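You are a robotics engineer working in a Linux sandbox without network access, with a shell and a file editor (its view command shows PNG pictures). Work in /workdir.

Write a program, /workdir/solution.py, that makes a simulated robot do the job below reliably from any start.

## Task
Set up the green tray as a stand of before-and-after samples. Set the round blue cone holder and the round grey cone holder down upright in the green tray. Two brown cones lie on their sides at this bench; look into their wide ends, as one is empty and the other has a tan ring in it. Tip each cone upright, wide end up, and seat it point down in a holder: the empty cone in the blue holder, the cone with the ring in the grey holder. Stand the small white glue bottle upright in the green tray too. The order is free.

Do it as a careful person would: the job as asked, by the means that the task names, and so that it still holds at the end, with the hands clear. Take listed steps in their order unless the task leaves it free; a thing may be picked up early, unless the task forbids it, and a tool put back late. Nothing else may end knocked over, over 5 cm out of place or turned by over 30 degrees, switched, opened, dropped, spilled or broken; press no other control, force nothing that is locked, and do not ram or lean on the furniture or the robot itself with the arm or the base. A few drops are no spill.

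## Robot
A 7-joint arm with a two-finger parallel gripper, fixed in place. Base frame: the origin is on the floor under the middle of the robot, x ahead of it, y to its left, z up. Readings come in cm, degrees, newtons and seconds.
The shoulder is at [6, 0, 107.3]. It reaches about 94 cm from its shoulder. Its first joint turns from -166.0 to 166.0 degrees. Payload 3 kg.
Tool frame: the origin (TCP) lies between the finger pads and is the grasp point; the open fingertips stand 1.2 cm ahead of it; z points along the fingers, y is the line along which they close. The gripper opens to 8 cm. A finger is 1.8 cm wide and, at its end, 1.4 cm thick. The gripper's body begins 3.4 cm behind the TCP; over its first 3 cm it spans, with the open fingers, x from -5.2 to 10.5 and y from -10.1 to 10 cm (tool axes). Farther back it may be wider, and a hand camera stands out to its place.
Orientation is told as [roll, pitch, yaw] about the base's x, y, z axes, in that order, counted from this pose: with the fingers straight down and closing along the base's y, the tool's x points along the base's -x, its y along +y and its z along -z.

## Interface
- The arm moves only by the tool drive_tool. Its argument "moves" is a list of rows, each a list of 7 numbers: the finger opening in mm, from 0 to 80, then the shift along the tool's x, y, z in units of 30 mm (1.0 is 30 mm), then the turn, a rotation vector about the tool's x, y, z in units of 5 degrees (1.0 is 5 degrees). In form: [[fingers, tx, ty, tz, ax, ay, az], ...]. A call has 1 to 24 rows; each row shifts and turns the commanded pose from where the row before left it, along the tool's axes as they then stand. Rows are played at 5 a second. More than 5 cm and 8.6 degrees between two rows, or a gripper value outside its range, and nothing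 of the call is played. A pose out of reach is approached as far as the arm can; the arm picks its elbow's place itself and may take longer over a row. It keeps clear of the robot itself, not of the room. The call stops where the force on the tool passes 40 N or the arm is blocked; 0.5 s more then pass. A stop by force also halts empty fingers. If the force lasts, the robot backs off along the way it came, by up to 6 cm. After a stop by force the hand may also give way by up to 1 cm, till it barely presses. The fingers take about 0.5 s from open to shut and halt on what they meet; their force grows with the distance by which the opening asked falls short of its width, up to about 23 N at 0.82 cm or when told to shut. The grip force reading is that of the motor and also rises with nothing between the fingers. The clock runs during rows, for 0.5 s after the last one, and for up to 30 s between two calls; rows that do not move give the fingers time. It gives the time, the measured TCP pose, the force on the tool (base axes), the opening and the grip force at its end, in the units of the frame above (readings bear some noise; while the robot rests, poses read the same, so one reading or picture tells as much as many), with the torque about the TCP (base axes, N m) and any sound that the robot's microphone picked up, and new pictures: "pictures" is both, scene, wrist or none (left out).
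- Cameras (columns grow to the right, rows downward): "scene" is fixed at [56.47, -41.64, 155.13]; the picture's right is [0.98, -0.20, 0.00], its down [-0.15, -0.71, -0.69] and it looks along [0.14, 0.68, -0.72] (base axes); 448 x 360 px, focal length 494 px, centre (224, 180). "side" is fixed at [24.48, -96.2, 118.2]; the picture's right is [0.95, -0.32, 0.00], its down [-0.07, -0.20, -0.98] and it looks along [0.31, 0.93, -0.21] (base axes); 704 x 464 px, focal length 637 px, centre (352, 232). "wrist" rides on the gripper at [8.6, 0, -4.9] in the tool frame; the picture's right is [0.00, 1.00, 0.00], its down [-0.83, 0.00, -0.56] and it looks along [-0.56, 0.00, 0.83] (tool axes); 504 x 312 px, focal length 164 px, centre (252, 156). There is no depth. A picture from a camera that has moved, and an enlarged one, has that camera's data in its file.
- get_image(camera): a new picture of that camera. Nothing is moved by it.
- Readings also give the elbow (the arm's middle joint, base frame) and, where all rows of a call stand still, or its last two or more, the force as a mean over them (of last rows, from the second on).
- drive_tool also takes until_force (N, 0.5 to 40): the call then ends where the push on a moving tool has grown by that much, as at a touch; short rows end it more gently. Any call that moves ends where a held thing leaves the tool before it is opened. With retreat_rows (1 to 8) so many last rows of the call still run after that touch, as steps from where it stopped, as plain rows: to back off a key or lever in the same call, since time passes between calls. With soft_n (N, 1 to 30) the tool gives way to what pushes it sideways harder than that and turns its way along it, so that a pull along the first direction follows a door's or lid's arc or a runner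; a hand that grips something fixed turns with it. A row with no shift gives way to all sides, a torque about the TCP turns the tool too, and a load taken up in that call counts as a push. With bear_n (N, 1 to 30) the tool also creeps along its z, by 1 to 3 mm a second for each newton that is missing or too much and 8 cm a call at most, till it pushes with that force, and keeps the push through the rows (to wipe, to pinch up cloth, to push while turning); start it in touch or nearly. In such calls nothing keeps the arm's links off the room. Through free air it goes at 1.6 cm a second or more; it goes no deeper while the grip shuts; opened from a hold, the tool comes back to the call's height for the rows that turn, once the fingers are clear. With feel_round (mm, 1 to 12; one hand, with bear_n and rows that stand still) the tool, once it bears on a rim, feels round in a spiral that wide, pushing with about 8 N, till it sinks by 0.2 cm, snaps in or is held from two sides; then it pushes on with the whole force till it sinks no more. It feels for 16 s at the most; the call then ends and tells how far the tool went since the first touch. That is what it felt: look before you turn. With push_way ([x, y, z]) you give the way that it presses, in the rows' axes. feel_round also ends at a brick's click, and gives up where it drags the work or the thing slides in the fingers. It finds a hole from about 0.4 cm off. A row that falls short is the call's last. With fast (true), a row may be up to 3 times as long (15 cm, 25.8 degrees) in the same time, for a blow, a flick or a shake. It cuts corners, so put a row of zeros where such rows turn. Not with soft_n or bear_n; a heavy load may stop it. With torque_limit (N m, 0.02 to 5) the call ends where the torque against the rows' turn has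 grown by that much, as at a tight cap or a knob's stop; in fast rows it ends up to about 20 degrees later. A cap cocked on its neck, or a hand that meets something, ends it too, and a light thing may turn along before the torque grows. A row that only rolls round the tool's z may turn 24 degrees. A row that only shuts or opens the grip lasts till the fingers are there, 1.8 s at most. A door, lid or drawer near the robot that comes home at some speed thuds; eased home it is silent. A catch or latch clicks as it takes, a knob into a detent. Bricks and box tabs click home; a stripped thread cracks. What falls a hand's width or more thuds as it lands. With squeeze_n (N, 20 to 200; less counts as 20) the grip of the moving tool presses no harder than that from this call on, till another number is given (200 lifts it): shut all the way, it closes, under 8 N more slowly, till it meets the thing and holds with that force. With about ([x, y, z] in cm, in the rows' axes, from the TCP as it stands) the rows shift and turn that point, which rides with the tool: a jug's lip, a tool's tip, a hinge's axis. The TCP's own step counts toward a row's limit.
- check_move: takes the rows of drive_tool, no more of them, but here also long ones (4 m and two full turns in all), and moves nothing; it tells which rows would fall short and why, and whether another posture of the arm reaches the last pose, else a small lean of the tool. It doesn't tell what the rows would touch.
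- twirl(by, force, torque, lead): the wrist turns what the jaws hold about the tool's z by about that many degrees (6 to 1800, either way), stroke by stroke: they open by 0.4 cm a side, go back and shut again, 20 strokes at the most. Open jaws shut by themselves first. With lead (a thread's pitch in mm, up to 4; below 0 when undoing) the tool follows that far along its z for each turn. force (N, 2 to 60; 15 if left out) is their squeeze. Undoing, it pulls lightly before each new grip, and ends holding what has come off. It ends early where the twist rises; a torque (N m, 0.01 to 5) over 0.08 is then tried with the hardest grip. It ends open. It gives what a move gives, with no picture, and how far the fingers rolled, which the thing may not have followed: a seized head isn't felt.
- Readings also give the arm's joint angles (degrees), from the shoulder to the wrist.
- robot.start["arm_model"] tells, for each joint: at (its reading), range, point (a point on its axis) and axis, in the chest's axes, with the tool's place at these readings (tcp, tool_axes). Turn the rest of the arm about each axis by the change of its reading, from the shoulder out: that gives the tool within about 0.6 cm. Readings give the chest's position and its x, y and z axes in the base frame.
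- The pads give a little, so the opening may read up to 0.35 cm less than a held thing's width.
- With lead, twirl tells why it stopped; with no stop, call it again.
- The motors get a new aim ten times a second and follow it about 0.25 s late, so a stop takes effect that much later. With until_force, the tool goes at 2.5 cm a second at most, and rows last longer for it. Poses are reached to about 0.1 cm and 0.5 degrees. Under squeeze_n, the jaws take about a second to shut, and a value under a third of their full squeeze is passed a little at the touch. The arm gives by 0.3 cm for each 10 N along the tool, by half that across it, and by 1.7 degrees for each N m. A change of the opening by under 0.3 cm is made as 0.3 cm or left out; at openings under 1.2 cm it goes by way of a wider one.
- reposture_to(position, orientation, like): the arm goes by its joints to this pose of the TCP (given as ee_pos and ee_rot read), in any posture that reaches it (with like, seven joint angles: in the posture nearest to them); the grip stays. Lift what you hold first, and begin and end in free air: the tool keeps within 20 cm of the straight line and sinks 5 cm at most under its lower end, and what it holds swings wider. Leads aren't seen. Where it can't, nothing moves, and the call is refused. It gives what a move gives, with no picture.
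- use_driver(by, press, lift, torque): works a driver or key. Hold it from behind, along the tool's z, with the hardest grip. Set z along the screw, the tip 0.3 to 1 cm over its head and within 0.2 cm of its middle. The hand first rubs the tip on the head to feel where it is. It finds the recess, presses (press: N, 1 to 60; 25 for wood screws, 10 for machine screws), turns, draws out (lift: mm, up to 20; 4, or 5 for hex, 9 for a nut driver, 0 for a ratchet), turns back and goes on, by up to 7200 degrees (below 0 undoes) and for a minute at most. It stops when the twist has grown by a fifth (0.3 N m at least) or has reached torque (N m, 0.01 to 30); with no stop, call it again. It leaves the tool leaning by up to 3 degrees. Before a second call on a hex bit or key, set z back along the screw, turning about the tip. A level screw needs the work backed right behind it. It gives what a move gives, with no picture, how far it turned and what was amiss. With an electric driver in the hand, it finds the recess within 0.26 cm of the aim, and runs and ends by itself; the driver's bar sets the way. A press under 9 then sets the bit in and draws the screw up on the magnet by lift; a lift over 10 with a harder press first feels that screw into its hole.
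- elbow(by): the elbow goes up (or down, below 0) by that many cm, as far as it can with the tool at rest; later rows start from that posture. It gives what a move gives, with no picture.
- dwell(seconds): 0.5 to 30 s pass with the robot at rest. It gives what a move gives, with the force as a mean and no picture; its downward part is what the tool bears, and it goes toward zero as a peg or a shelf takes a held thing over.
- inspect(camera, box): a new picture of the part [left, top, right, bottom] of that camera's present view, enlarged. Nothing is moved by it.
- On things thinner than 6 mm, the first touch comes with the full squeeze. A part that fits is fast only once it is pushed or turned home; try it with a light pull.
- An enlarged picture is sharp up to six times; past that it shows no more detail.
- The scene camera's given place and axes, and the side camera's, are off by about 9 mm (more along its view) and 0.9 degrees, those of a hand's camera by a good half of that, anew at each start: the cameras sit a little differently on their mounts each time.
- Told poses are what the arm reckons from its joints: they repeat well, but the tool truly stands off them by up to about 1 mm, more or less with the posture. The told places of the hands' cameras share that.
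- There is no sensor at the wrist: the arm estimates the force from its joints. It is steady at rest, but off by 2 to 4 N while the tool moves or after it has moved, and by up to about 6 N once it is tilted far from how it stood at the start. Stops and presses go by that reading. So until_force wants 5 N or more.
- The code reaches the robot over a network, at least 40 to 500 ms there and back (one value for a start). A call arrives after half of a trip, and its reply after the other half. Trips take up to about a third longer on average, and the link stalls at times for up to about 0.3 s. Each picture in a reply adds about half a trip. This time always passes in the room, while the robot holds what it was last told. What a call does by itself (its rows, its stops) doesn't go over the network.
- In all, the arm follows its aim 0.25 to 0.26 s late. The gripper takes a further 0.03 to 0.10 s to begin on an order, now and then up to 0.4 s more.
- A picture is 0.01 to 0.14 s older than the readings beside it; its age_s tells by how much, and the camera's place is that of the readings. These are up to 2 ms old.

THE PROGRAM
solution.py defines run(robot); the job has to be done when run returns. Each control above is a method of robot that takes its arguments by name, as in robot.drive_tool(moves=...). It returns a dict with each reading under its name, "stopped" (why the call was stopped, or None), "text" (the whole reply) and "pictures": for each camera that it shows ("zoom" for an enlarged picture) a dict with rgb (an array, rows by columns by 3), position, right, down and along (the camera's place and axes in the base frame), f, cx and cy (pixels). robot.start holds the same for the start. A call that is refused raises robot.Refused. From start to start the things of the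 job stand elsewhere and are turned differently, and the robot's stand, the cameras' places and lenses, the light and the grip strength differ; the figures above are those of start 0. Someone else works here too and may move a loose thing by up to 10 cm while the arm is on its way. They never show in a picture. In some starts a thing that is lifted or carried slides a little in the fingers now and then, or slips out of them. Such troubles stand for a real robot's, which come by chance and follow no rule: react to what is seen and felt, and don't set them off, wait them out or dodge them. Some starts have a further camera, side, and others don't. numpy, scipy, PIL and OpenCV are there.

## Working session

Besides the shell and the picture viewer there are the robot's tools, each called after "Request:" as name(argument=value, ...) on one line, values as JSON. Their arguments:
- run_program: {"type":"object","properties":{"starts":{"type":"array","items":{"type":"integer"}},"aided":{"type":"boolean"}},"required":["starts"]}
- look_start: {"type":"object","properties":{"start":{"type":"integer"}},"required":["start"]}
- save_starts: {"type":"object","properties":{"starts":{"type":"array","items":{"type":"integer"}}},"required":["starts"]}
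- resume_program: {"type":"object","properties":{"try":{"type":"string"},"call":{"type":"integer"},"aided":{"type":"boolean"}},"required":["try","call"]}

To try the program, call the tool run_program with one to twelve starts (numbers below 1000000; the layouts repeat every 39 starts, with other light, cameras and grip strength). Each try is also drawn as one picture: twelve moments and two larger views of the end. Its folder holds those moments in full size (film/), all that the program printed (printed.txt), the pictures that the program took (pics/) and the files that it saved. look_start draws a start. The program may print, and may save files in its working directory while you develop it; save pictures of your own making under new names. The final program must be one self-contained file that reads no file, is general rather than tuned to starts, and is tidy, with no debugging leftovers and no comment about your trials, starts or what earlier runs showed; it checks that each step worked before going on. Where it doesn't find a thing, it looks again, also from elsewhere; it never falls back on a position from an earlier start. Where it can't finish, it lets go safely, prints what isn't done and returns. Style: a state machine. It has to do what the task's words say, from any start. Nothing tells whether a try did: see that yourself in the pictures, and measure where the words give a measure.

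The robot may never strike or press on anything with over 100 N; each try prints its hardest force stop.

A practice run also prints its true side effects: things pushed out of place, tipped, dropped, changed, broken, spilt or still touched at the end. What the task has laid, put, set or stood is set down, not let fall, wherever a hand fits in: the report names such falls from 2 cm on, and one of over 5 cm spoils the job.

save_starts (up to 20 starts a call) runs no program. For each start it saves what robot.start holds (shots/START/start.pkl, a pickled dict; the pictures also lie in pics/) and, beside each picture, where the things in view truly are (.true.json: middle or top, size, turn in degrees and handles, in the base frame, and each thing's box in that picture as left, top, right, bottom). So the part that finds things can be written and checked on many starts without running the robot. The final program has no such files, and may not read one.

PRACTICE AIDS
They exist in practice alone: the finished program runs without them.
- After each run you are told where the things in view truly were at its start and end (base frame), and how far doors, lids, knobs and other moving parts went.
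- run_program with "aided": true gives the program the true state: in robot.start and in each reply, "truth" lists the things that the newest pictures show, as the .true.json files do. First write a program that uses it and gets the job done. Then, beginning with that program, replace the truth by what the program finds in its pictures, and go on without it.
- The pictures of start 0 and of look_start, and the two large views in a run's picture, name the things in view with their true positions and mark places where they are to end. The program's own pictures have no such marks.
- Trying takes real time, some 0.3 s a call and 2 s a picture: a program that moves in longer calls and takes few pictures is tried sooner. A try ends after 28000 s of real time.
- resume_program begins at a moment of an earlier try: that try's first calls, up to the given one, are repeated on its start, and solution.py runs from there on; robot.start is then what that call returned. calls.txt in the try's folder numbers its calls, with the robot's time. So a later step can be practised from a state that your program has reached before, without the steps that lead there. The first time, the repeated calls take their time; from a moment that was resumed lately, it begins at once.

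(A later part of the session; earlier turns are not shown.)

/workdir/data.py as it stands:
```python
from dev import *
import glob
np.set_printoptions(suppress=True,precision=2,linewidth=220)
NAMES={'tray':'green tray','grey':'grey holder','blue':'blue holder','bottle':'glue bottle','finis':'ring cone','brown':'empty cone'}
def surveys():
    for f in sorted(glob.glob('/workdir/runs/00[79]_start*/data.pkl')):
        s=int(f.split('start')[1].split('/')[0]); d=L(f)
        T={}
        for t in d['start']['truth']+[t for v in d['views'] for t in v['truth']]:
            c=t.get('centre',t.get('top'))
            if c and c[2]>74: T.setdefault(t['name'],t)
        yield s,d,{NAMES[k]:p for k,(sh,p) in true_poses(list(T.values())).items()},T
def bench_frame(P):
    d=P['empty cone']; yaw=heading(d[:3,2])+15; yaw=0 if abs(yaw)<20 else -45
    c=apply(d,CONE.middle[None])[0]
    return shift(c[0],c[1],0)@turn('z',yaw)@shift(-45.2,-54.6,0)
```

```bash
cd /workdir; cat src/e_plan.py src/f_arm.py
```

```text
# ---------------------------------------------------------------- grips

@dataclass
class Grips:
    """Tool poses in a thing's frame, by kind and by copy. The copies of one kind differ by a
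    turn about the thing's axis that makes no difference to where it is set down."""
    poses: np.ndarray
    turns: np.ndarray       # of the copies
    cost: np.ndarray
    firm: np.ndarray        # good enough for more than a short, low shift


def clear_grips(shape, poses, cost, firm, copy_turns):
    poses = turn("z", copy_turns) @ poses[:, None]
    way_in = [HAND_BODY.gaps(poses.reshape(-1, 4, 4) @ shift(z=-back), shape.points) for back in (0, 2, 4)]
    cost = cost[:, None] + 0.3 * crowding(np.min(way_in, 0), 0.25, 1.0).reshape(poses.shape[:2])
    usable = np.isfinite(cost).any(1)
    return Grips(poses[usable], copy_turns, cost[usable], firm[usable])


def side_grips(shape, flats, stances, turns, copy_turns):
    """Grips square across a thing's axis, best on its flats. A stance is the tool's tilt from that
    axis, the TCP's height, and how far the TCP stays short of the axis."""
    stance, bearing, flip = grid(np.arange(len(stances)), turns, [0.0, 180.0])
    tilt, height, short = np.array(stances)[stance].T
    poses = (turn("z", bearing) @ shift(-short, 0.0, height) @ turn("y", -tilt)
             @ FINGERS_DOWN @ turn("z", flip))
    shallow = np.maximum(short - PAD_MIDDLE, 0.0)
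    grips = clear_grips(shape, poses, 0.01 * tilt + 5.0 * shallow, shallow < 0.1, copy_turns)
    askew = np.radians(heading(grips.poses[..., :3, 1]) - 90.0)
    grips.cost += 0.8 * np.sin(askew * flats / 2) ** 2
    return grips


def rim_grips():
    """Grips on two opposite flats of a cone, with the pads astride the rim of its mouth."""
    tilt, flip = grid([24.0, 32.0, 40.0, 48.0, 55.0, 62.0, 71.0], [0.0, 180.0])
    poses = (shift(-1.05, 0.0, CONE_LENGTH - 0.1) @ turn("y", -tilt) @ FINGERS_DOWN
             @ turn("z", flip) @ shift(z=-PAD_MIDDLE))
    return clear_grips(CONE, poses, ((tilt - 40.0) / 25.0) ** 2, tilt > 0, np.arange(6) * 60.0)


GRIP_WIDTHS = {HOLDER: (4.0, 6.6), CONE: (5.6, 7.6), BOTTLE: (0.8, 3.9)}     # openings that mean a hold


@cache
def grips_for(shape):
    if shape is CONE:
        return rim_grips()
    if shape is HOLDER:
        stances = [(0, 3.7, 0.0), (12, 3.7, 0.05), (24, 3.9, 0.1), (34, 4.1, 0.2), (44, 4.3, 0.3),
                   (55, 4.0, 0.3), (75, 3.5, 0.3), (95, 3.3, 0.3)]
        stances += itertools.product((34, 42, 50), (4.9,), (0.5, 0.8, 1.05))
        return side_grips(HOLDER, 6, stances, np.arange(4) * 15.0, np.arange(6) * 60.0)
    stances = list(itertools.product((32, 40, 48, 56), (3.6, 4.3), (0.2,))) + [(90, 3.0, 0.35)]
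    stances += itertools.product((36, 44, 52), (4.6,), (0.5, 0.8, 1.0))
    stances += itertools.product((40, 50), (7.0,), (0.4, 0.8))
    return side_grips(BOTTLE, 2, stances, [0.0], np.arange(24) * 15.0)


# ---------------------------------------------------------------- the job

SHAPES = {"green tray": TRAY, "grey holder": HOLDER, "blue holder": HOLDER, "glue bottle": BOTTLE,
          "ring cone": CONE, "empty cone": CONE, "first cone": CONE, "second cone": CONE}
COLOURS = {"green tray": GREEN, "grey holder": GREY, "blue holder": BLUE, "glue bottle": WHITE,
           **{name: BROWN for name, shape in SHAPES.items() if shape is CONE}}
SEATS = {"ring cone": "grey holder", "empty cone": "blue holder"}
JOBS = ("grey holder", "ring cone", "blue holder", "empty cone", "glue bottle")
SPOTS = box([-5.6, 0.0, 5.6], [-8.2, 0.0, 8.2], [TRAY_FLOOR])
LIFT = 1.0
REGRIP_COST, UNDONE_COST = 4.0, 100.0


class Scene:
    """Where the things of the job are, and the points of the furniture round them."""

    def __init__(self):
        self.poses = {}
        self.furniture = np.empty((0, 3))
        self.bench = np.empty((0, 2))       # points known to lie on the bench
        self.failures = []                  # tool poses that did not work out

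    def doubt(self, tools):
        """What tool poses cost more for being like those that failed."""
        cost = np.zeros(tools.shape[:-2])
        for failed in self.failures:
            local = inverse(failed) @ tools
            cost += 4.0 * ((np.linalg.norm(local[..., :3, 3], axis=-1) < 2.0)
                           & (np.trace(local, axis1=-2, axis2=-1) > 3.85))
        return cost

    def things(self, *without):
        return [(SHAPES[name], pose) for name, pose in self.poses.items() if name not in without]

    def middle(self, name):
        return apply(self.poses[name], SHAPES[name].middle[None])[0]

    def points(self, *without):
        return np.vstack([self.furniture] + [apply(pose, shape.points) for shape, pose in self.things(*without)])

    def in_tray(self, points):
        local = apply(inverse(self.poses["green tray"]), points)
        return np.all(np.abs(local[..., :2]) < TRAY_INNER + 0.5, -1)

    def floor(self, points):
        return BENCH_Z + TRAY_FLOOR * self.in_tray(points)

    def spots(self):
        """Places for upright things in the tray, each turned to face the shoulder."""
        points = apply(self.poses["green tray"], SPOTS)
        return shift(*points.T) @ turn("z", polar(points)[1])

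    def free_places(self, name):
        """Some poses on free bench for a thing to rest as it does now, and their costs."""
        shape, pose, middle = SHAPES[name], self.poses[name], self.middle(name)
        edges = ConvexHull(self.bench).equations
        spots = middle + box(*[np.arange(-30.0, 30.1, 3.0)] * 2, [0.0])
        spots = spots[((spots[:, :2] @ edges[:, :2].T + edges[:, 2]).max(1) < -1.0) & ~self.in_tray(spots)]
        turns = [0.0] if lean(pose) < 10 else np.arange(-150.0, 181.0, 30.0)
        spot, angle = grid(np.arange(len(spots)), turns)
        places = (shift(*spots[spot].T) @ turn("z", angle) @ shift(*-middle)
                  @ shift(z=BENCH_Z - shape.lowest(pose)) @ pose)
        cost = (crowding(shape.gaps(places, self.points(name)), 1.5, 3.0) + excess(polar(spots[spot])[0], 76.0, 5.0)
                + 0.08 * np.linalg.norm(spots[spot] - middle, axis=1))
        order = np.argsort(cost)[:min(14 * len(turns), np.isfinite(cost).sum())]
        return places[order], cost[order]

    def at_rest(self, name, pose):
        """Where a thing comes to rest on the bench or the tray's floor if it is let go at a pose."""
        shape = SHAPES[name]
        if shape is not CONE and lean(pose) < 20:
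            pose = pose @ twist(-swing_and_twist(pose)[0])
        return shift(z=self.floor(pose[None, :3, 3])[0] - shape.lowest(pose)) @ pose

    def is_covered(self, name):
        """Whether this is a holder with its cone in it."""
        return any(holder == name and self.is_done(cone) for cone, holder in SEATS.items())

    def is_done(self, name):
        pose = self.poses.get(name)
        if pose is None:
            return False
        if name not in SEATS:
            foot = pose[None, :3, 3]
            return bool(self.in_tray(foot)[0] and lean(pose) < 4 and foot[0, 2] < self.floor(foot)[0] + 0.5)
        if not self.is_done(SEATS[name]):
            return False
        point = (inverse(self.poses[SEATS[name]]) @ pose)[:3, 3]
        return bool(np.hypot(*point[:2]) < 1.0 and point[2] < CONE_SEAT + 0.8 and lean(pose) < 7)


@dataclass
class Move:
    """Take a thing with a grip (the tool in its frame) and set it down at a goal."""
    name: str
    origin: np.ndarray
    grip: np.ndarray
    goal: np.ndarray
    final: bool             # the goal is in the tray, not a place to grip the thing anew

    @property
    def over_goal(self):
        """The tool's pose before it lowers the thing; an upright cone has to clear its holder."""
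        seating = self.name in SEATS and lean(self.goal) < 30
        return shift(z=HOLDER_HEIGHT + 1.0 if seating else 1.5) @ self.goal @ self.grip


class Options:
    """The ways to pick one thing up and to set it down at any of some targets."""

    def __init__(self, scene, name, targets, fixed, final=True):
        self.scene, self.name, self.targets, self.grips = scene, name, targets, grips_for(SHAPES[name])
        self.final, pose = final, scene.poses[name]
        tools = pose @ self.grips.poses
        self.picks = Stances(tools, scene.floor(pose[None, :3, 3]), fixed, self.grips.cost + scene.doubt(tools))
        tools = targets[:, None, None] @ self.grips.poses
        cost = np.where(self.grips.firm | (not final), 0.0, np.inf)[:, None] + scene.doubt(tools)
        self.places = Stances(tools, scene.floor(targets[:, :3, 3])[:, None, None], fixed, cost)

    def crowding(self, other, pose):
        """What the picks and the places cost more with another thing at that pose."""
        points = apply(pose, SHAPES[other].points)
        places = self.places.crowding(points)
        if other != SEATS.get(self.name):
            places += crowding(SHAPES[self.name].gaps(self.targets, points), 0.8, 3.0)[:, None, None]
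        return self.picks.crowding(points), places

    def best_move(self, picks, places):
        """The cheapest pair of a pick and a place that has a route between them."""
        rolling = np.abs(self.picks.roll[:, :, None] - self.places.roll[:, :, None])
        cost = picks[:, :, None] + places[:, :, None] + 0.008 * rolling
        points = self.scene.points(self.name)
        for _ in range(6):
            target, kind, pick, place = np.unravel_index(cost.argmin(), cost.shape)
            if np.isinf(cost[target, kind, pick, place]):
                break
            grip = self.grips.poses[kind, pick]
            goal = self.places.tools[target, kind, place] @ inverse(grip)
            move = Move(self.name, self.scene.poses[self.name], grip, goal, self.final)
            if routes(shift(z=LIFT) @ self.picks.tools[kind, pick], self.picks.roll[kind, pick],
                      move.over_goal, points, SHAPES[self.name], inverse(grip)):
                return move
            cost += 1.0 * ((np.abs(self.picks.roll - self.picks.roll[kind, pick]) < 45)[:, :, None]
                           & (np.abs(self.places.roll - self.places.roll[target, kind, place]) < 45)[:, :, None])
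            cost[target, kind, pick, place] = np.inf
        return None


class Planner:
    """Finds the order, the spots in the tray and the grips that leave the most room throughout."""

    def __init__(self, scene, given_up=()):
        self.scene = scene
        self.names = [name for name in JOBS if name in scene.poses]
        self.open = [name for name in self.names if not scene.is_done(name)
                     and all(n in scene.poses and n not in given_up for n in (name, SEATS.get(name, name)))]
        fixed = scene.points(*self.open)

        # A thing's place 0 is where it is; a cone's place n + 1 is the seat in its holder's place n.
        self.places, self.options = {}, {}
        for name in self.names:
            targets = np.empty((0, 4, 4))
            if name in self.open:
                targets = self.places[SEATS[name]] @ shift(z=CONE_SEAT) if name in SEATS else scene.spots()
                self.options[name] = Options(scene, name, targets, fixed)
            self.places[name] = np.vstack([scene.poses[name][None], targets])
        self.crowding, self.least_cost = cache(self.crowding), cache(self.least_cost)

    def crowding(self, name, other, place):
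        return self.options[name].crowding(other, self.places[other][place])

    def costs(self, name, state):
        """The costs of picks and places, with each thing at the place that the state gives."""
        picks, places = self.options[name].picks.cost, self.options[name].places.cost
        for other, place in zip(self.names, state):
            if other != name:
                more = self.crowding(name, other, place)
                picks, places = picks + more[0], places + more[1]
        return picks, places

    def steps(self, state):
        """Each possible next step: the cost to the job's end, the thing, its target, and if it goes direct."""
        at = dict(zip(self.names, state))
        waiting = [name for name in self.open if at[name] == 0]
        for name in waiting:
            if SEATS.get(name) in waiting:
                continue
            picks, places = self.costs(name, state)
            direct = (picks.min(1) + places.min(2)).min(1)
            regripped = picks.min() + REGRIP_COST + places.min((1, 2))
            for target in [at[SEATS[name]]] if name in SEATS else range(len(direct)):
                if np.isfinite(regripped[target]):
                    rest = self.least_cost(tuple({**at, name: target + 1}.values()))
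                    yield direct[target] + rest, name, target, True
                    yield regripped[target] + rest, name, target, False

    def least_cost(self, state):
        waiting = sum(name in self.open and place == 0 for name, place in zip(self.names, state))
        return min([UNDONE_COST * waiting] + [step[0] for step in self.steps(state)])

    def next_move(self):
        state = (0,) * len(self.names)
        shifted = set()
        for cost, name, target, direct in sorted(self.steps(state)):
            if np.isinf(cost) or (name in shifted and not direct):
                continue
            picks, places = self.costs(name, state)
            if direct:
                only = np.where(np.arange(len(places)) == target, 0.0, np.inf)[:, None, None]
                move = self.options[name].best_move(picks, places + only)
            else:
                shifted.add(name)
                move = self.shift_move(name, places[target].min(1))
            if move:
                return move
        return None

    def shift_move(self, name, onward):
        """Set a thing down on free bench, where it can be gripped well for the way on."""
        targets, cost = self.scene.free_places(name)
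        if not len(targets):
            return None
        options = Options(self.scene, name, targets, self.scene.points(name), final=False)
        places = options.places.cost
        cost = cost + ((places + options.grips.cost).min(2) + onward).min(1)
        return options.best_move(options.picks.cost, places + cost[:, None, None])


def set_downs(scene, move):
    """Ways to set down a thing that is in the hand: as planned if that still fits, else at
    another good place, else back where it was."""
    name, shape = move.name, SHAPES[move.name]
    places = move.goal[None]
    if move.final and name in SEATS:
        places = scene.poses[SEATS[name]][None] @ shift(z=CONE_SEAT) if scene.is_done(SEATS[name]) else places[:0]
    elif move.final:
        places = scene.spots()
    turns = grips_for(shape).turns if move.final else [0.0]
    moves = [replace(move, goal=goal) for place in places for goal in place @ turn("z", turns)]
    cost = [np.dot(difference(other.goal, move.goal), [0.4, 0.03]) for other in moves]
    moves, cost = moves + [replace(move, goal=move.origin, final=False)], np.array(cost + [20.0])
    goals = np.array([other.goal for other in moves])
    tools = goals @ move.grip
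    cost += crowding(shape.gaps(goals, scene.points(name, SEATS.get(name))), 0.4, 2.0) + scene.doubt(tools)
    cost = Stances(tools, scene.floor(goals[:, :3, 3]), scene.points(name), cost).cost
    return [moves[k] for k in np.argsort(cost) if np.isfinite(cost[k])]


# ---------------------------------------------------------------- the arm

class Arm:
    """Moves the tool along lists of poses and keeps the latest readings."""
    ROWS = 24

    def __init__(self, robot):
        self.robot = robot
        self.ordered = FULL_OPENING
        self.note(robot.start)

    def note(self, reply):
        roll, pitch, yaw = reply["ee_rot"]
        self.pose = (shift(*reply["ee_pos"]) @ turn("z", yaw) @ turn("y", pitch) @ turn("x", roll)
                     @ FINGERS_DOWN)
        self.opening, self.joints = reply["opening"], reply["joint angles"]
        self.roll = self.joints[6] + self.joints[4] * np.cos(np.radians(self.joints[5]))
        self.told = {"position": list(reply["ee_pos"]), "orientation": list(reply["ee_rot"])}
        return reply["stopped"]

    def rows(self, way):
        steps = inverse(np.vstack([self.pose[None], way[:-1]])) @ way
        turns = Rotation.from_matrix(steps[:, :3, :3]).as_rotvec(degrees=True)
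        return np.column_stack([np.full(len(way), 10 * self.ordered), steps[:, :3, 3] / 3, turns / 5]).tolist()

    def is_at(self, goal, distance=0.5, angle=2.0):
        return bool(np.all(np.less(difference(self.pose, goal), (distance, angle))))

    def follow(self, way, **options):
        """Drive through the poses and come to rest. Tells why the arm stopped early, if it did."""
        way = np.vstack([way, way[-1:], way[-1:]])
        while len(way):
            way = np.vstack([straight(self.pose, way[0], 4.0)[:-1], way])
            stopped = self.note(self.robot.drive_tool(moves=self.rows(way[:self.ROWS]), **options))
            if stopped:
                return stopped
            if not self.is_at(way[:self.ROWS][-1], 3.0, 12.0):
                return "fell short"
            way = way[self.ROWS:]
        return None

    def move_to(self, goal, step=1.5, **options):
        return self.follow(np.vstack([straight(self.pose, goal, step)[:-1], goal[None]]), **options)

    def reaches(self, way):
        sparse = way[np.unique(np.linspace(0, len(way) - 1, self.ROWS).astype(int))]
        try:
            return "every row is in reach" in self.robot.check_move(moves=self.rows(sparse))["text"]
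        except self.robot.Refused:
            return False

    def travel(self, goal, points, *load):
        """Go to a pose by a route that keeps clear of the points. Tells whether the arm got there."""
        if self.is_at(goal):
            return True
        way = next(filter(self.reaches, routes(self.pose, self.roll, goal, points, *load)[:8]), None)
        return way is not None and not self.follow(way) and self.is_at(goal, 1.0, 4.0)

    def is_twisted(self):
        """Whether the upper arm has rolled over, which leaves its joints little room."""
        return abs(self.joints[2]) > 100.0

    def untwist(self):
        """Take the plain posture, elbow up, for the present pose. This needs free air all round."""
        plain = [polar(self.pose[:3, 3])[1], 20.0, 0.0, 95.0, 0.0, 65.0, Postures(self.pose[None]).roll[0]]
        self.note(self.robot.reposture_to(**self.told, like=[float(angle) for angle in plain]))

    def set_fingers(self, opening):
        self.ordered = opening
        self.note(self.robot.drive_tool(moves=self.rows(np.array([self.pose] * 3))))
```

```bash
cd /workdir; cat src/g_eyes.py src/h_job.py
```

```text
# ---------------------------------------------------------------- the hand camera

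Sight = Enum("Sight", "SAME MOVED HIDDEN GONE")
CONVINCING = {TRAY: 0.5, HOLDER: 0.58, CONE: 0.66, BOTTLE: 0.55}    # outline support that counts as found
LOOKALIKE_TURNS = {TRAY: [0.0], HOLDER: [0.0, 20.0, -20.0], CONE: [0.0], BOTTLE: [0.0, 60.0, -60.0]}
MIDDLE_PART = np.array([0.18, 0.083, 0.82, 0.724])                  # of the picture, clear of the fingers


def tiles_round(point, reach):
    tiles = bench_grid(6.0, BENCH_Z).reshape(-1, 3)
    return tiles[(np.linalg.norm((tiles - point)[:, :2], axis=1) < reach) & (np.abs(polar(tiles)[0] - 72) < 31)]


class Eyes:
    """Takes the hand camera's pictures and keeps the scene in step with them."""

    def __init__(self, robot, arm, scene):
        self.robot, self.arm, self.scene = robot, arm, scene
        self.mount = inverse(arm.pose) @ View(robot.start["pictures"]["wrist"]).told
        self.error = np.zeros(6)        # of the camera's told place on the hand
        self.hunches = {}               # where each thing seemed to be in the last search for it

    def look(self, enlarged=False):
        pictures = [self.robot.get_image(camera="wrist")["pictures"]["wrist"]]
        if enlarged:
            part = (MIDDLE_PART * np.tile(pictures[0]["rgb"].shape[1::-1], 2)).round().astype(int).tolist()
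            pictures.append(self.robot.inspect(camera="wrist", box=part)["pictures"]["zoom"])
        views = [View(picture, self.mount, self.arm.opening) for picture in pictures]
        for view in views:
            view.camera = view.told @ small_motion(self.error)
        return views

    def calibrate(self, views, spans):
        self.error, poses = calibrate(views, self.scene.things(), self.error, spans)
        self.scene.poses.update(zip(list(self.scene.poses), poses))

    def find(self, name, views, tiles, doubt=0.0, toppled=False):
        """Search the tiles for a thing, and note its pose if it is there beyond the doubt."""
        shape, others = SHAPES[name], self.scene.things(name)
        sharp = sum(view.frames(view.project(tiles)) & (view.scale(tiles) > 2.4) for view in views)
        fits = [fit for rests in [AS_FOUND[shape]] + toppled * [TOPPLED[shape]] for fit in
                search(shape, COLOURS[name], rests, views, tiles[sharp >= len(views) / 3.5], self.scene.floor, others)]
        fits.sort(key=lambda fit: -fit.support)
        self.hunches[name] = [fit.pose[:3, 3] for fit in fits if fit.support > 0.3]
        if fits and toppled and len(views) > 1:
            leaning = refine(shape, fits[0].pose, views, others, ASKEW, spans=(1.5, 1.0, 0.5, 0.25))
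            if fits[0].support + 0.15 < leaning.support < 2.5 * fits[0].support:
                fits[0] = leaning
        if not fits or fits[0].support < CONVINCING[shape] + doubt:
            return False
        self.scene.poses[name] = fits[0].pose
        return True

    def track(self, name, views, closely=False):
        """Check that a thing is where it was. If it is looked at closely, its pose is measured
        anew, and it is searched for round there if need be."""
        scene, shape = self.scene, SHAPES[name]
        pose, middle, others = scene.poses[name], scene.middle(name), scene.things(name)
        if min(np.linalg.norm(view.camera[:3, 3] - middle) for view in views) > 40.0:
            return Sight.HIDDEN
        unmoved = refine(shape, pose, views, others, IN_PLACE, spans=(0.35, 0.25))
        if unmoved.share < (0.25 if closely or shape is TRAY else 0.6):
            return Sight.HIDDEN
        if not closely and self.support(name, unmoved, views) > CONVINCING[shape] - 0.25:
            return Sight.SAME
        freedom = IN_SEAT if shape is CONE and lean(pose) < 30 else ON_BENCH
        fits = [refine(shape, start, views, others, freedom) for start in pose @ turn("z", LOOKALIKE_TURNS[shape])]
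        best = max(fits + [replace(unmoved, support=unmoved.support - 0.03)], key=lambda fit: fit.support)
        if self.support(name, best, views) > CONVINCING[shape] - 0.1:
            scene.poses[name] = best.pose if closely else pose
        elif shape is TRAY or not closely or not self.find(name, views, tiles_round(middle, 14.0), doubt=0.08):
            return Sight.GONE
        if not closely and np.linalg.norm(apply(best.pose, shape.middle[None])[0] - middle) > 1.5:
            return Sight.GONE
        return Sight.MOVED if np.linalg.norm(scene.middle(name) - middle) > 1.0 else Sight.SAME

    def support(self, name, fit, views):
        share = colour_share(SHAPES[name], COLOURS[name], fit.pose, views, self.scene.things(name))
        return fit.support * min(1.0, 0.4 + 2.0 * share)

    def grip_now(self, name, grip, views):
        """The grip as the pictures show it, if the thing has slid in the fingers."""
        shape, tool, others = SHAPES[name], views[0].tool, self.scene.things(name)
        starts = tool @ turn("y", [0.0, -20.0, 20.0]) @ inverse(grip)
        fit = max((refine(shape, start, views, others, IN_FINGERS, tool, (1.2, 0.7, 0.35, 0.2)) for start in starts),
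                  key=lambda fit: fit.support)
        unmoved = refine(shape, starts[0], views, others, 0.1 * IN_FINGERS, tool, (0.35, 0.25))
        slid = fit.support > max(CONVINCING[shape] - 0.1, unmoved.support + 0.1)
        return inverse(fit.pose) @ tool if slid else grip

    def ring_evidence(self, name, views):
        """How light and how little red a cone's mouth is, or None if it doesn't show.
        It is above zero for the tan ring and below zero for the dark brown inside."""
        view, pose = views[0], self.scene.poses[name]
        mouth = apply(pose, oval(2.1, CONE_LENGTH - 0.2))
        shown = view.shows(mouth, self.scene.things(name))
        if shown.mean() < 0.7 or unit(view.camera[:3, 3] - mouth.mean(0)) @ pose[:3, 2] < 0.5:
            return None
        brightness, redness, _ = np.median(view.colours[view.cells(view.project(mouth[shown]))], axis=0)
        return brightness - 2.0 * redness - 2.5


# ---------------------------------------------------------------- the state machine

State = Enum("State", "SURVEY IDENTIFY PLAN APPROACH GRASP CARRY PLACE SEARCH REVIEW LEAVE DONE")
LOOKING_HEIGHT = BENCH_Z + 32.0
LAST_LOOK = 5.0                         # how far before a grip the hand stops to look again
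UNTOLD_CONES = ("first cone", "second cone")
MOST_STEPS, MOST_TRIES = 150, 8


def station(radius, bearing, spin=0.0, back=0.0):
    """A tool pose high over the bench. With no spin the camera looks away from the robot."""
    return from_polar(radius, bearing, LOOKING_HEIGHT) @ turn("z", bearing + spin) @ shift(x=-back) @ FINGERS_DOWN


class Job:
    """Each state is a method that does one step and returns the next state."""

    def __init__(self, robot):
        self.robot, self.arm, self.scene = robot, Arm(robot), Scene()
        self.eyes = Eyes(robot, self.arm, self.scene)
        self.move = None                # the move under way
        self.holding = False
        self.adjustments = 0            # made to the move under way
        self.lost = {}                  # things to look for, and where they were last
        self.tries = Counter()
        self.reviewed = False
        self.stations, self.surveyed = [], []

    def run(self):
        state = State.SURVEY
        for _ in range(MOST_STEPS):
            try:
                state = getattr(self, state.name.lower())()
            except self.robot.Refused as refusal:
                print(f"The robot refused a call: {refusal}")
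                state = State.CARRY if self.holding else State.PLAN if self.scene.poses else State.LEAVE
            if state is State.LEAVE:
                break
        self.leave()

    # ---- looking

    def look_from(self, poses, enlarged=False):
        """Pictures from each of the poses that the arm can get to."""
        views = []
        for pose in poses:
            if self.arm.travel(pose, self.scene.points()):
                views += self.eyes.look(enlarged)
        return views

    def look_at(self, point, direction):
        for pose in viewpoints(point, direction, self.eyes.mount, self.scene.points())[:4]:
            views = self.look_from([pose])
            if views:
                return views
        return []

    def tray_stations(self, spins):
        return [station(*polar(self.scene.middle("green tray")), spin, 3.5) for spin in spins]

    def find_tray(self):
        """Place the tray roughly, then look at it from three sides. Returns those pictures."""
        start = self.robot.start["pictures"]
        sweep_round = (self.look_from([station(52.0, bearing)]) for bearing in (0, 45, 90, -45, -90))
        for views in itertools.chain([[View(start["scene"])]], sweep_round):
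            looks, tray = [], rough_tray(views) if views else None
            for spin in (90.0, 0.0, -90.0):
                if tray is not None:
                    self.scene.poses["green tray"] = tray
                    looks += self.look_from(self.tray_stations([spin]))
                    tray = rough_tray(looks) if looks else None
            if tray is not None:
                self.scene.poses["green tray"] = tray
                return looks
        self.scene.poses.pop("green tray", None)
        return []

    def survey(self):
        """Find the tray, the camera's true place on the hand, the loose things and the furniture."""
        scene, eyes = self.scene, self.eyes
        views = self.find_tray()
        if not views:
            return State.LEAVE
        eyes.calibrate(views, (2.0, 1.2, 0.6, 0.3))
        bearing = polar(scene.middle("green tray"))[1]

        def bare_bench(side):
            points = from_polar(*grid(np.arange(55.0, 90.0, 2.0), bearing + side * np.arange(15.0, 40.0)), BENCH_Z)
            return mean_likeness(views, WHITE, points[:, :3, 3])[0].mean()

        side = max((-1, 1), key=bare_bench)
        self.stations = [station(62.0, bearing + side * offset) for offset in (19.0, 38.0, 55.0, -19.0, -38.0)]
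        views += self.look_from(self.stations[:2], enlarged=True)
        missing = [name for name in ("blue holder", *UNTOLD_CONES, "grey holder", "glue bottle")
                   if not eyes.find(name, views, tiles_round(SHOULDER, np.inf), doubt=0.12)]
        eyes.calibrate(views, (0.5, 0.3, 0.2))
        scene.furniture = find_furniture(views, scene.things())
        for name in missing:
            self.look_for(name, eyes.hunches[name][:3])
        scene.bench = np.vstack([apply(pose, shape.corners[shape.corners[:, 2] == 0])[:, :2]
                                 for shape, pose in scene.things()])
        self.surveyed = views
        return State.IDENTIFY

    def identify(self):
        """Look into the cones' wide ends to tell the one with the ring from the empty one."""
        scene, evidence, moved = self.scene, {}, False
        for name in [name for name in UNTOLD_CONES if name in scene.poses]:
            for aside in (0.0, 40.0, -40.0):
                pose = scene.poses[name]
                mouth = apply(pose, CONE_LENGTH * UP[None])[0]
                views = self.look_at(mouth, turn("z", aside)[:3, :3] @ pose[:3, 2] + 0.5 * UP)
                sight = self.eyes.track(name, views, closely=True) if views else Sight.HIDDEN
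                self.surveyed += views
                moved |= sight in (Sight.MOVED, Sight.GONE)
                if sight is Sight.GONE and not self.look_for(name, [scene.middle(name)]):
                    break
                lightness = self.eyes.ring_evidence(name, views) if sight in (Sight.SAME, Sight.MOVED) else None
                if lightness is not None:
                    evidence[name] = lightness
                    break
        if not moved:
            self.eyes.calibrate(self.surveyed, (0.3, 0.2))
        threshold = np.mean(list(evidence.values())) if len(evidence) == 2 else 0.0
        for name, lightness in evidence.items():
            scene.poses["ring cone" if lightness > threshold else "empty cone"] = scene.poses.pop(name)
        return State.PLAN

    def look_for(self, name, points):
        """Look round each of some points from several sides, and then over the whole bench."""
        scene, eyes = self.scene, self.eyes
        if name == "green tray":
            views = self.look_from(self.tray_stations((0.0, -90.0)))
            tray = rough_tray(views) if views else None
            if tray is not None:
                scene.poses[name] = refine(TRAY, tray, views, scene.things(name), spans=(2.0, 1.0, 0.3)).pose
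            return tray is not None
        scene.poses.pop(name, None)
        for point in points:
            (radius, bearing), views = polar(point), []
            for spins in ((0.0, -80.0), (80.0, 160.0)):
                views += self.look_from(shift(z=-7.0) @ station(min(radius, 74.0), bearing, spin, 6.0) for spin in spins)
                if views and eyes.find(name, views, tiles_round(point, 20.0), toppled=True):
                    return True
        views = self.look_from(self.tray_stations([0.0]))
        for stations in (self.stations[:2], self.stations[2:]):
            views += self.look_from(stations, enlarged=True)
            if views and eyes.find(name, views, tiles_round(SHOULDER, np.inf), doubt=0.05, toppled=True):
                return True
        return False

    def check_scene(self, views, *closely):
        """Compare the pictures with the scene. Notes what is lost, and tells whether anything changed."""
        changed = False
        for name in sorted(self.scene.poses, key=lambda name: (name not in closely, name not in SEATS)):
            if not (self.holding and name == self.move.name or self.scene.is_covered(name)):
                sight = self.eyes.track(name, views, name in closely)
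                changed |= sight in (Sight.MOVED, Sight.GONE)
                if sight is Sight.GONE:
                    self.lost[name] = self.scene.middle(name)
        return changed

    def search(self):
        name = next(iter(self.lost))
        if not self.look_for(name, [self.lost.pop(name)]):
            print(f"The {name} is not to be found.")
        return State.PLAN

    # ---- moving things

    def plan(self):
        if self.lost:
            return State.SEARCH
        self.move = Planner(self.scene, [name for name in JOBS if self.tries[name] >= MOST_TRIES]).next_move()
        if self.move is None:
            return State.LEAVE if self.reviewed else State.REVIEW
        self.tries[self.move.name] += 1
        self.reviewed, self.adjustments = False, 0
        return State.APPROACH

    def approach(self):
        """Hover in front of the thing and make sure of its place."""
        arm, scene = self.arm, self.scene
        pick = self.move.origin @ self.move.grip
        hover = pick @ shift(z=-HOVER)
        arrived = not arm.is_twisted() and arm.travel(hover, scene.points())
        if arm.is_twisted():
            if arm.travel(self.tray_stations([0.0])[0], scene.points()):
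                arm.untwist()
            arrived = arm.travel(hover, scene.points())
        if not arrived:
            scene.failures.append(pick)
        return State.GRASP if arrived and self.aim() else State.PLAN

    def aim(self):
        """Look at the thing that is to be gripped and correct the move. Tells whether it still holds."""
        move = self.move
        if self.check_scene(self.eyes.look(), move.name):
            return False
        pose, grip = self.scene.poses[move.name], move.grip
        if SHAPES[move.name] is not CONE and lean(pose) < 10:
            grip = inverse(pose) @ shift(*(pose - move.origin)[:3, 3]) @ move.origin @ move.grip
        self.move = replace(move, origin=pose, grip=grip, goal=move.goal @ move.grip @ inverse(grip))
        return True

    def grasp(self):
        """Come in along the fingers, look once more, and grip."""
        arm = self.arm
        pick = self.move.origin @ self.move.grip
        blocked = arm.move_to(pick @ shift(z=-LAST_LOOK), 2.0)
        if not blocked and not self.aim():
            arm.move_to(pick @ shift(z=-HOVER), 2.0)
            return State.PLAN
        pick = self.move.origin @ self.move.grip
        blocked = blocked or arm.move_to(pick @ shift(z=-LAST_LOOK + 0.5)) or arm.move_to(pick, until_force=14.0)
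        if not blocked and arm.is_at(pick, 0.35, 3.0):
            arm.set_fingers(0.0)
            self.holding = self.has_hold()
            if self.holding:
                arm.move_to(shift(z=LIFT) @ pick, 0.5)
                return State.CARRY
        self.scene.failures.append(pick)
        return self.let_go()

    def has_hold(self):
        least, most = GRIP_WIDTHS[SHAPES[self.move.name]]
        return least < self.arm.opening < most

    def carry(self):
        """Check the thing in the fingers and the place for it, and bring it over that place."""
        arm, scene, name = self.arm, self.scene, self.move.name
        if not self.has_hold():
            return self.dropped()
        views = self.eyes.look()
        self.move = replace(self.move, grip=self.eyes.grip_now(name, self.move.grip, views))
        scene.poses[name] = arm.pose @ inverse(self.move.grip)
        near_goal = arm.is_at(self.move.over_goal, 5.0, 40.0)
        self.check_scene(views, *([SEATS[name]] if near_goal and name in SEATS and SEATS[name] in scene.poses else []))
        self.adjustments += 1
        if self.adjustments > 8:
            return State.PLACE
        if self.move.final and (SEATS.get(name) in self.lost or "green tray" in self.lost):
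            self.move = replace(self.move, goal=self.move.origin, final=False)
        for move in set_downs(scene, self.move)[:6]:
            self.move = move
            if arm.is_at(move.over_goal, 1.2, 6.0):
                arm.move_to(move.over_goal, 0.5)
                return State.PLACE
            before = arm.pose
            if arm.travel(move.over_goal, scene.points(name), SHAPES[name], inverse(move.grip)):
                return State.CARRY
            if not self.has_hold():
                return self.dropped()
            scene.failures.append(move.goal @ move.grip)
            if not arm.is_at(before):
                return State.CARRY
        return State.PLACE

    def place(self):
        """Lower the thing till it bears on what is under it, and let go."""
        arm, shape = self.arm, SHAPES[self.move.name]
        held = inverse(self.move.grip)
        rest_z = self.move.goal[2, 3]
        if not arm.is_at(self.move.over_goal, 1.5, 8.0):
            rest_z = (arm.pose @ held)[2, 3] - shape.lowest(arm.pose @ held) + BENCH_Z
        for force in (6.0, 9.0):
            height = (arm.pose @ held)[2, 3] - rest_z
            arm.move_to(shift(z=-height - 1.2) @ arm.pose, 1.0, until_force=force)
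            if not self.has_hold():
                return self.dropped()
            if (arm.pose @ held)[2, 3] - rest_z < 0.4:
                break
        pose, goal, name = arm.pose @ held, self.move.goal, self.move.name
        seated = name in SEATS and self.move.final and difference(pose, goal)[0] < 2.0
        self.scene.poses[name] = goal if seated else self.scene.at_rest(name, pose)
        return self.let_go()

    def let_go(self):
        """Open the fingers, back off and see where the thing is."""
        self.arm.set_fingers(FULL_OPENING)
        self.holding = False
        self.arm.move_to(self.arm.pose @ shift(z=-HOVER), 2.0)
        self.check_scene(self.eyes.look(), self.move.name)
        return State.PLAN

    def dropped(self):
        """The thing has left the fingers: rise clear of it and look for it."""
        arm, name = self.arm, self.move.name
        print(f"The {name} slipped out of the fingers.")
        self.lost[name] = arm.pose[:3, 3]
        self.holding = False
        arm.move_to(shift(z=max(BENCH_Z + 18.0 - arm.pose[2, 3], 2.0)) @ arm.pose)
        arm.set_fingers(FULL_OPENING)
        self.scene.poses.pop(name)
        return State.PLAN

    # ---- ending

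    def review(self):
        """Look over the tray from two sides to see that all stands as it should."""
        self.reviewed = True
        views = self.look_from(self.tray_stations((0.0, -90.0)))
        if views:
            self.check_scene(views, *self.scene.poses)
        return State.PLAN

    def leave(self):
        if self.holding:
            self.place()
        if self.arm.pose[2, 3] < BENCH_Z + 20.0:
            self.arm.move_to(shift(z=BENCH_Z + 22.0 - self.arm.pose[2, 3]) @ self.arm.pose)
        undone = [name for name in JOBS if "green tray" not in self.scene.poses or not self.scene.is_done(name)]
        print("Not in place: " + ", ".join(undone) if undone else "The stand of samples is set up.")


def run(robot):
    Job(robot).run()
```

```bash
cd /workdir; cat exp/devlog.py; cat v/show.sh v/ev.sh v/lg.py; cat ed.py; ls runs/014_start9 runs/014_start9/pics
```

```text
# ======== development wrapper (not part of the final program)
def run(robot):
    import pickle, time, traceback
    np.set_printoptions(suppress=True,precision=2,linewidth=200)
    out=open('dev.txt','w'); LOG=[]; last={}
    def P(*a): print(*a,file=out,flush=True)
    def tp(T):
        o={}
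        for t in T or []:
            n=t['name']
            if n=='green packing tray':
                c=t.get('top',t.get('centre')); o['green tray']=np.array([c[0],c[1],77.5]),t
            if n in('blue cone holder','grey cone holder'):
                c=np.array(t.get('top',t.get('centre'))); hs=[h for h in T if h['name']=='cone holder']
                h=min(hs,key=lambda h:np.linalg.norm(h['centre']-c)) if hs else None
                if h and np.linalg.norm(h['centre']-c)<3: o[n[:4]+' holder']=np.array(h['centre']),h
            if n=='glue bottle': o[n]=np.array(t['centre']),t
            if n in('brown cone','finished cone') and t['centre'][2]>70: o['empty cone' if n[0]=='b' else 'ring cone']=np.array(t['centre']),t
        return o
    class R:
        Refused=robot.Refused; start=robot.start
        def __getattr__(s,k):
            def f(**kw):
                o=getattr(robot,k)(**kw)
                if k in('get_image','inspect'):
                    last['truth']=tp(o.get('truth')); LOG.append(dict(pic=list(o['pictures'].values())[0],truth=o.get('truth'),state=last.get('state'),opening=job.arm.opening,error=job.eyes.error,poses=dict(job.scene.poses),move=job.move and dict(vars(job.move))))
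                elif k=='check_move':
                    if 'every row' not in o['text']: P('      check:',o['text'].split('truth')[0][:260].replace('\n',' '))
                else:
                    last['o']=o
                    if o['stopped'] and 'as was asked' not in o['stopped']: P('      STOP',o['stopped'][:200],o['ft_force'])
                    elif o['stopped']: P('      touch z=%.2f'%o['ee_pos'][2],o['ft_force'])
                return o
            return f
    def desc(T):
        r,a=polar(T[:3,3]); z=T[:3,2]
        return 'r%.1f a%.0f z%.1f tilt%.0f to%.0f'%(r,a,T[2,3],np.degrees(np.arccos(min(1,-z[2]))),wrap(heading(z)-a))
    def off(name):
        t=last.get('truth',{}).get(name)
        if t is None or name not in job.scene.poses: return ''
        p=job.scene.poses[name]; sh=SHAPES[name]; c=apply(p,np.array([[0,0,sh.middle[2]]]))[0]
        per={TRAY:180,HOLDER:60,BOTTLE:180,CONE:60}[sh]
        return '%s err %s yaw %.0f tilt %.0f/%s'%(name[:5],c-t[0],(heading(p[:3,0])-t[1].get('yaw',0)+per/2)%per-per/2,lean(p),t[1].get('tilt'))
    job=Job(R())
    def wrapstate(n):
        g=getattr(job,n)
        def f():
            last['state']=n; t=time.process_time(); s=g(); o=last.get('o',robot.start); m=job.move
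            x=''
            if n=='plan' and m: x='%s final=%d | %s | %s'%(m.name,m.final,desc(m.origin@m.grip),desc(m.goal@m.grip))
            if n in('approach','carry','place') and m: x=off(m.name)+' op %.2f q %s'%(job.arm.opening,np.round(o['joint angles']).astype(int))
            if n=='grasp': x='op %.2f'%job.arm.opening
            if n in('survey','identify','review','search'): x='%s %s\n      '%(job.eyes.error,len(job.scene.furniture))+'\n      '.join('%s %s %s'%(k,job.scene.middle(k),off(k)) for k in job.scene.poses)
            P('%-8s -> %-8s t=%.0f cpu=%.1f pic=%d %s'%(n,s and s.name,o['time_s'],time.process_time()-t,len(LOG),x)); return s
        setattr(job,n,f)
    for n in 'survey identify plan approach grasp carry place search review leave'.split(): wrapstate(n)
    def spy(obj,n,fmt):
        g=getattr(obj,n)
        def f(*a,**k):
            r=g(*a,**k); x=fmt(r,*a,**k)
            if x: P('     ',x)
            return r
        setattr(obj,n,f)
    spy(job.eyes,'track',lambda r,name,v,closely=False: r.name not in('SAME','HIDDEN') or (closely and r.name!='SAME') and 1 and '' if False else ('track %s %s %s'%(name,r.name,off(name)) if r.name in('MOVED','GONE') or (closely and r.name=='HIDDEN') else ''))
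    spy(job.eyes,'find',lambda r,name,*a,**k: '' if r and last['state']=='survey' else 'find %s %s %s'%(name,r,off(name) if r else ''))
    spy(job.eyes,'grip_now',lambda r,name,g,v: '' if r is g else 'slid %.2f %.1f'%difference(inverse(r),inverse(g)))
    spy(job.eyes,'ring_evidence',lambda r,name,v: 'ring %s %s'%(name,r))
    spy(job.arm,'untwist',lambda r: 'UNTWIST %s'%np.round(job.arm.joints))
    spy(job.arm,'travel',lambda r,g,*a: '' if r else 'travel FAILED %s from %s'%(desc(g),desc(job.arm.pose)))
    try: job.run()
    except Exception: P(traceback.format_exc()); raise
    finally: pickle.dump(dict(start=robot.start,log=LOG,furniture=job.scene.furniture),open('data.pkl','wb'))
# compact view of a dev log
grep -v -E "^(grasp    -> CARRY|approach -> GRASP|carry    -> CARRY|      touch|      find|      ring |      check)" $1 | sed -E 's/ q \[.*//; s/ cpu=[0-9.]+//; s/  +/ /g; s/ t=[0-9]+//; s/ op [0-9.]+$//' | cut -c1-${2:-130} | awk '/^(identify|review|search)/{i=1;print $1,$2,$3,$4;next} /^(plan|survey)/{i=0} !(i&&/^ (green|grey|blue|glue|ring|empty) [a-z]+ \[/)'
# notable events of a dev log
grep -E "STOP|FAILED|GONE|MOVED|UNTWIST|find .* (True|False)|grasp    -> PLAN|Traceback|Error|carry    -> PLAN" $1 | sed -E 's/ cpu=[0-9.]+//; s/  +/ /g' | cut -c1-${2:-140} | uniq -c | head -${3:-14}
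import sys; sys.path.insert(0,'/workdir')
from data import *
from functools import lru_cache
@lru_cache(4)
def RUN(r):
    d=L('/workdir/runs/%s_start%s/data.pkl'%tuple(r.split(':')))
    d['mount']=inverse(Arm(type('R',(),dict(start=d['start']))).pose)@View(d['start']['pictures']['wrist']).told
    return d
def VIEW(r,k):
    d=RUN(r); e=d['log'][k]; v=View(e['pic'],d['mount'],e['opening']); v.camera=v.told@small_motion(e['error'] if e['state']!='survey' else d['log'][7]['error']); return v
def TRUE(r,k): return {NAMES[n]:p for n,(sh,p) in true_poses([t for t in RUN(r)['log'][k]['truth'] if t.get('centre',t.get('top',[0,0,0]))[2]>74]).items()}
def edges_im(v,shape,pose,others=(),k=3,half=70,span=0.25):
    e=Edges(v,shape,pose,span,others); im=cv2.resize(v.rgb[:,:,::-1],None,fx=k,fy=k,interpolation=cv2.INTER_CUBIC)
    im=(255*(im/255.)**0.7).astype(np.uint8)
    P=v.project(apply(pose,e.points)); m=dot(P-e.pixels,e.normals) if len(P) else []
    for p,c,mm in zip(P,e.clear,m): cv2.circle(im,tuple(np.round((p+0.5)*k-0.5).astype(int)),2,(0,255,0) if c and abs(mm)<max(1,0.1*e.scale) else (0,0,255) if c else (255,0,0),-1)
    c=(v.project(apply(pose,shape.middle[None])[0])*k).astype(int); h=half*k
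    im=cv2.copyMakeBorder(im,h,h,h,h,0); c=np.clip(c,0,v.size*k)
    return im[c[1]:c[1]+2*h,c[0]:c[0]+2*h]
def fk(m,q):
    T=np.eye(4); pts=[]
    for a,p,ax,x in zip(m['at'],m['point'],m['axis'],q):
        p=np.array(p)+[0,0,107.3]; pts.append(apply(T,p[None])[0]); T=T@shift(*p)@twist(np.array(ax)*(x-a))@shift(*-p)
    E=shift(*(np.array(m['tcp'])+[0,0,107.3])); E[:3,:3]=np.array(m['tool_axes']).T
    return T@E,np.array(pts)
def sub(f,a,b):
    f='/workdir/src/'+f if '/' not in f else f
    s=open(f).read(); assert s.count(a)==1,(f,a,s.count(a)); open(f,'w').write(s.replace(a,b))
def between(f,a,b,new):
    f='/workdir/src/'+f if '/' not in f else f
    s=open(f).read(); assert s.count(a)==1,(f,a,s.count(a)); i=s.index(a); j=s.index(b,i) if b else len(s); open(f,'w').write(s[:i]+new+s[j:])
runs/014_start9:
calls.txt
film
film.png
pics
printed.txt
solution.py

runs/014_start9/pics:
110_scene.json
110_scene.png
111_zoom.json
111_zoom.png
112_wrist.json
112_wrist.png
```

View /workdir/runs/014_start9/pics/110_scene.png

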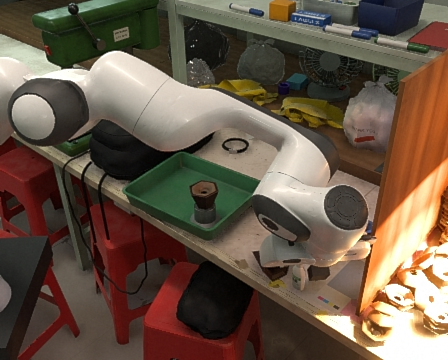

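View /workdir/runs/014_start9/pics/111_zoom.png

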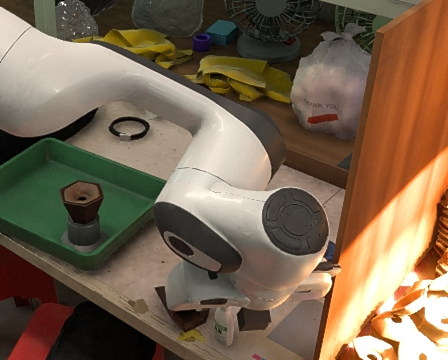

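View /workdir/runs/014_start9/pics/112_wrist.png

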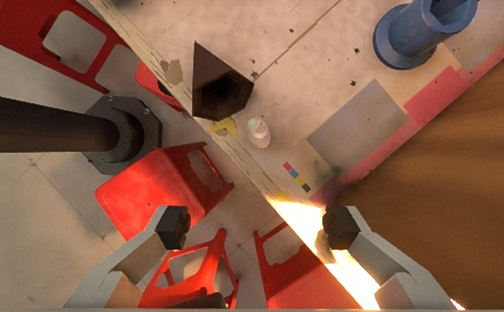

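```bash
cd /workdir; cat data.py | head -80; cat v/f1.py; cat v/t2.py v/all.sh; cat runs/014_start9/printed.txt | head -20
```

```text
from dev import *
import glob
np.set_printoptions(suppress=True,precision=2,linewidth=220)
NAMES={'tray':'green tray','grey':'grey holder','blue':'blue holder','bottle':'glue bottle','finis':'ring cone','brown':'empty cone'}
def surveys():
    for f in sorted(glob.glob('/workdir/runs/00[79]_start*/data.pkl')):
        s=int(f.split('start')[1].split('/')[0]); d=L(f)
        T={}
        for t in d['start']['truth']+[t for v in d['views'] for t in v['truth']]:
            c=t.get('centre',t.get('top'))
            if c and c[2]>74: T.setdefault(t['name'],t)
        yield s,d,{NAMES[k]:p for k,(sh,p) in true_poses(list(T.values())).items()},T
def bench_frame(P):
    d=P['empty cone']; yaw=heading(d[:3,2])+15; yaw=0 if abs(yaw)<20 else -45
    c=apply(d,CONE.middle[None])[0]
    return shift(c[0],c[1],0)@turn('z',yaw)@shift(-45.2,-54.6,0)
from lg import *
def top(r,F=None,k=4):
    d=RUN(r); T={}
    for j in range(7): T.update(TRUE(r,j))
    B=inverse(bench_frame(T)); F=d['furniture'] if F is None else F; P=apply(B,F)
    im=np.full((75*k,140*k,3),255,np.uint8); px=lambda p:(int((p[0]+45)*k),int((110-p[1])*k))
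    for p in P[np.argsort(P[:,2])]:
        h=(p[2]-75)/45; cv2.circle(im,px(p),3,(int(255*(1-h)),int(200*(1-abs(2*h-1))),int(255*h)),-1)
    for a,b in [((70,50),(70,98)),((-45,98),(70,98)),((-2.7,55),(-2.7,94))]: cv2.line(im,px(a),px(b),(0,0,0),1)
    for n,p in T.items(): cv2.circle(im,px((B@p)[:3,3]),4,(0,140,0),1)
    cv2.putText(im,r,(5,15),0,0.5,(0,0,0),1); return im
if __name__=='__main__':
    ims=[top('013:%d'%s) for s in (0,1,5,9,10,12)]
    r='013:9'; F=RUN(r)['furniture']
    for k in (3,5):
        v=VIEW(r,k); im=v.rgb[:,:,::-1].copy()
        for u in v.project(F).astype(int):
            if abs(u).max()<2000: cv2.circle(im,tuple(u),0,(0,255,255),-1)
        ims.append(im)
    ims.append(cv2.resize(RUN(r)['start']['pictures']['scene']['rgb'][:,:,::-1],None,fx=.85,fy=.85))
    montage(ims,'/workdir/pics/m.png',3)
    T={}
    for j in range(7): T.update(TRUE(r,j))
    B=inverse(bench_frame(T)); print(apply(B,from_polar(71.5,-6,88.7)[None,:3,3]), apply(B,T['glue bottle'][None,:3,3]))
    print(apply(B@fk if 0 else B@from_polar(71.5,-6,88.7)@turn('z',-6+100)@turn('y',-32)@FINGERS_DOWN,np.array([[0,0,-29.],[0,0,-10]])))
import sys,time; sys.path.insert(0,'/workdir')
from dev import *
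from tools import load, truth
np.set_printoptions(suppress=True,precision=2,linewidth=200)
def furniture(P):
    d=P['brown'][1]; yaw=heading(d[:3,2])+15; yaw=0 if abs(yaw)<20 else -45
    c=apply(d,CONE.middle[None])[0]
    B=shift(c[0],c[1],0)@turn('z',yaw)@shift(-45.2,-54.6,0)
    wall=box([70],np.arange(50,98,1.5),np.arange(75,120,1.5))
    bag=np.vstack([box(np.arange(-25,-2.6,2.0)+0.3,np.arange(48,94,2.),[90]),box([-2.7],np.arange(48,94,2.),np.arange(76,90,2.))])
    return apply(B,np.vstack([wall,bag]))
NAMES={'tray':'green tray','grey':'grey holder','blue':'blue holder','bottle':'glue bottle','finis':'ring cone','brown':'empty cone'}
def scene_of(T):
    P=true_poses(T); sc=Scene()
    for k,(sh,p) in P.items():
        if sh is CONE: p=p@turn('z',0)
        sc.poses[NAMES[k]]=p
    sc.furniture=furniture(P)
    sc.bench=np.vstack([apply(p,SHAPES[n].corners[SHAPES[n].corners[:,2]<0.1])[:,:2] for n,p in sc.poses.items()])
    return sc
def desc(T):
    r,a=polar(T[:3,3]); z=T[:3,2]
    return 'r%4.1f tilt%3.0f to%4.0f st%4.1f'%(r,np.degrees(np.arccos(min(1,-z[2]))),wrap(heading(z)-a),Postures(T[None]).strain[0])+' q7%5.0f'%Postures(T[None]).roll[0]
if __name__=='__main__':
  for s in map(int,sys.argv[1:]):
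    sc=scene_of(truth(s)); print('== layout',s)
    for k in range(9):
        t=time.time(); pl=Planner(sc); m=pl.next_move(); t=time.time()-t
        if m is None: print('   none; undone',[n for n in JOBS if not sc.is_done(n)]); break
        pick=sc.poses[m.name]@m.grip; place=m.goal@m.grip
        t2=time.time(); R=routes(shift(z=1)@pick,Postures(pick[None]).roll[0],m.over_goal,sc.points(m.name),SHAPES[m.name],inverse(m.grip)); t2=time.time()-t2
        print('  %-11s %d cost%6.1f | %s | %s | %s %.1fs routes %d %.1fs'%(m.name,sc.in_tray(m.goal[None,:3,3])[0],pl.least_cost((0,)*5),desc(pick),desc(place),(inverse(sc.poses['green tray'])@m.goal)[:2,3],t,len(R),t2))
        sd=set_downs(sc,m)
        if not sd or difference(sd[0].goal,m.goal)[0]>0.01 or difference(sd[0].goal,m.goal)[1]>1: print(' SETDOWN DIFFERS',len(sd) and '%.1f %.0f'%difference(sd[0].goal,m.goal))
        sc.poses[m.name]=m.goal
        if all(sc.is_done(n) for n in JOBS): break
export OMP_NUM_THREADS=1
(python v/t2.py $(seq 0 19) > v/o1.txt 2>&1 &  python v/t2.py $(seq 20 38) > v/o2.txt 2>&1; wait); cat v/o1.txt v/o2.txt | awk '/^==/{printf "\n%s:",$3; first=1; next} /cost/{if(first){match($0,/cost *[0-9.]+/); printf " %s",substr($0,RSTART,RLENGTH); first=0}; printf " %s%s%s",$1,($3=="0"?"*":""),($0~/routes 0/?"!NOROUTE":""); next} {printf " %s",$0}'
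[77.16, -6.97, 88.66] [-0.5, 31.6, -87.0] [0.0, 49.6, -18.8, 73.6, 45.9, 76.0, 54.2]
```

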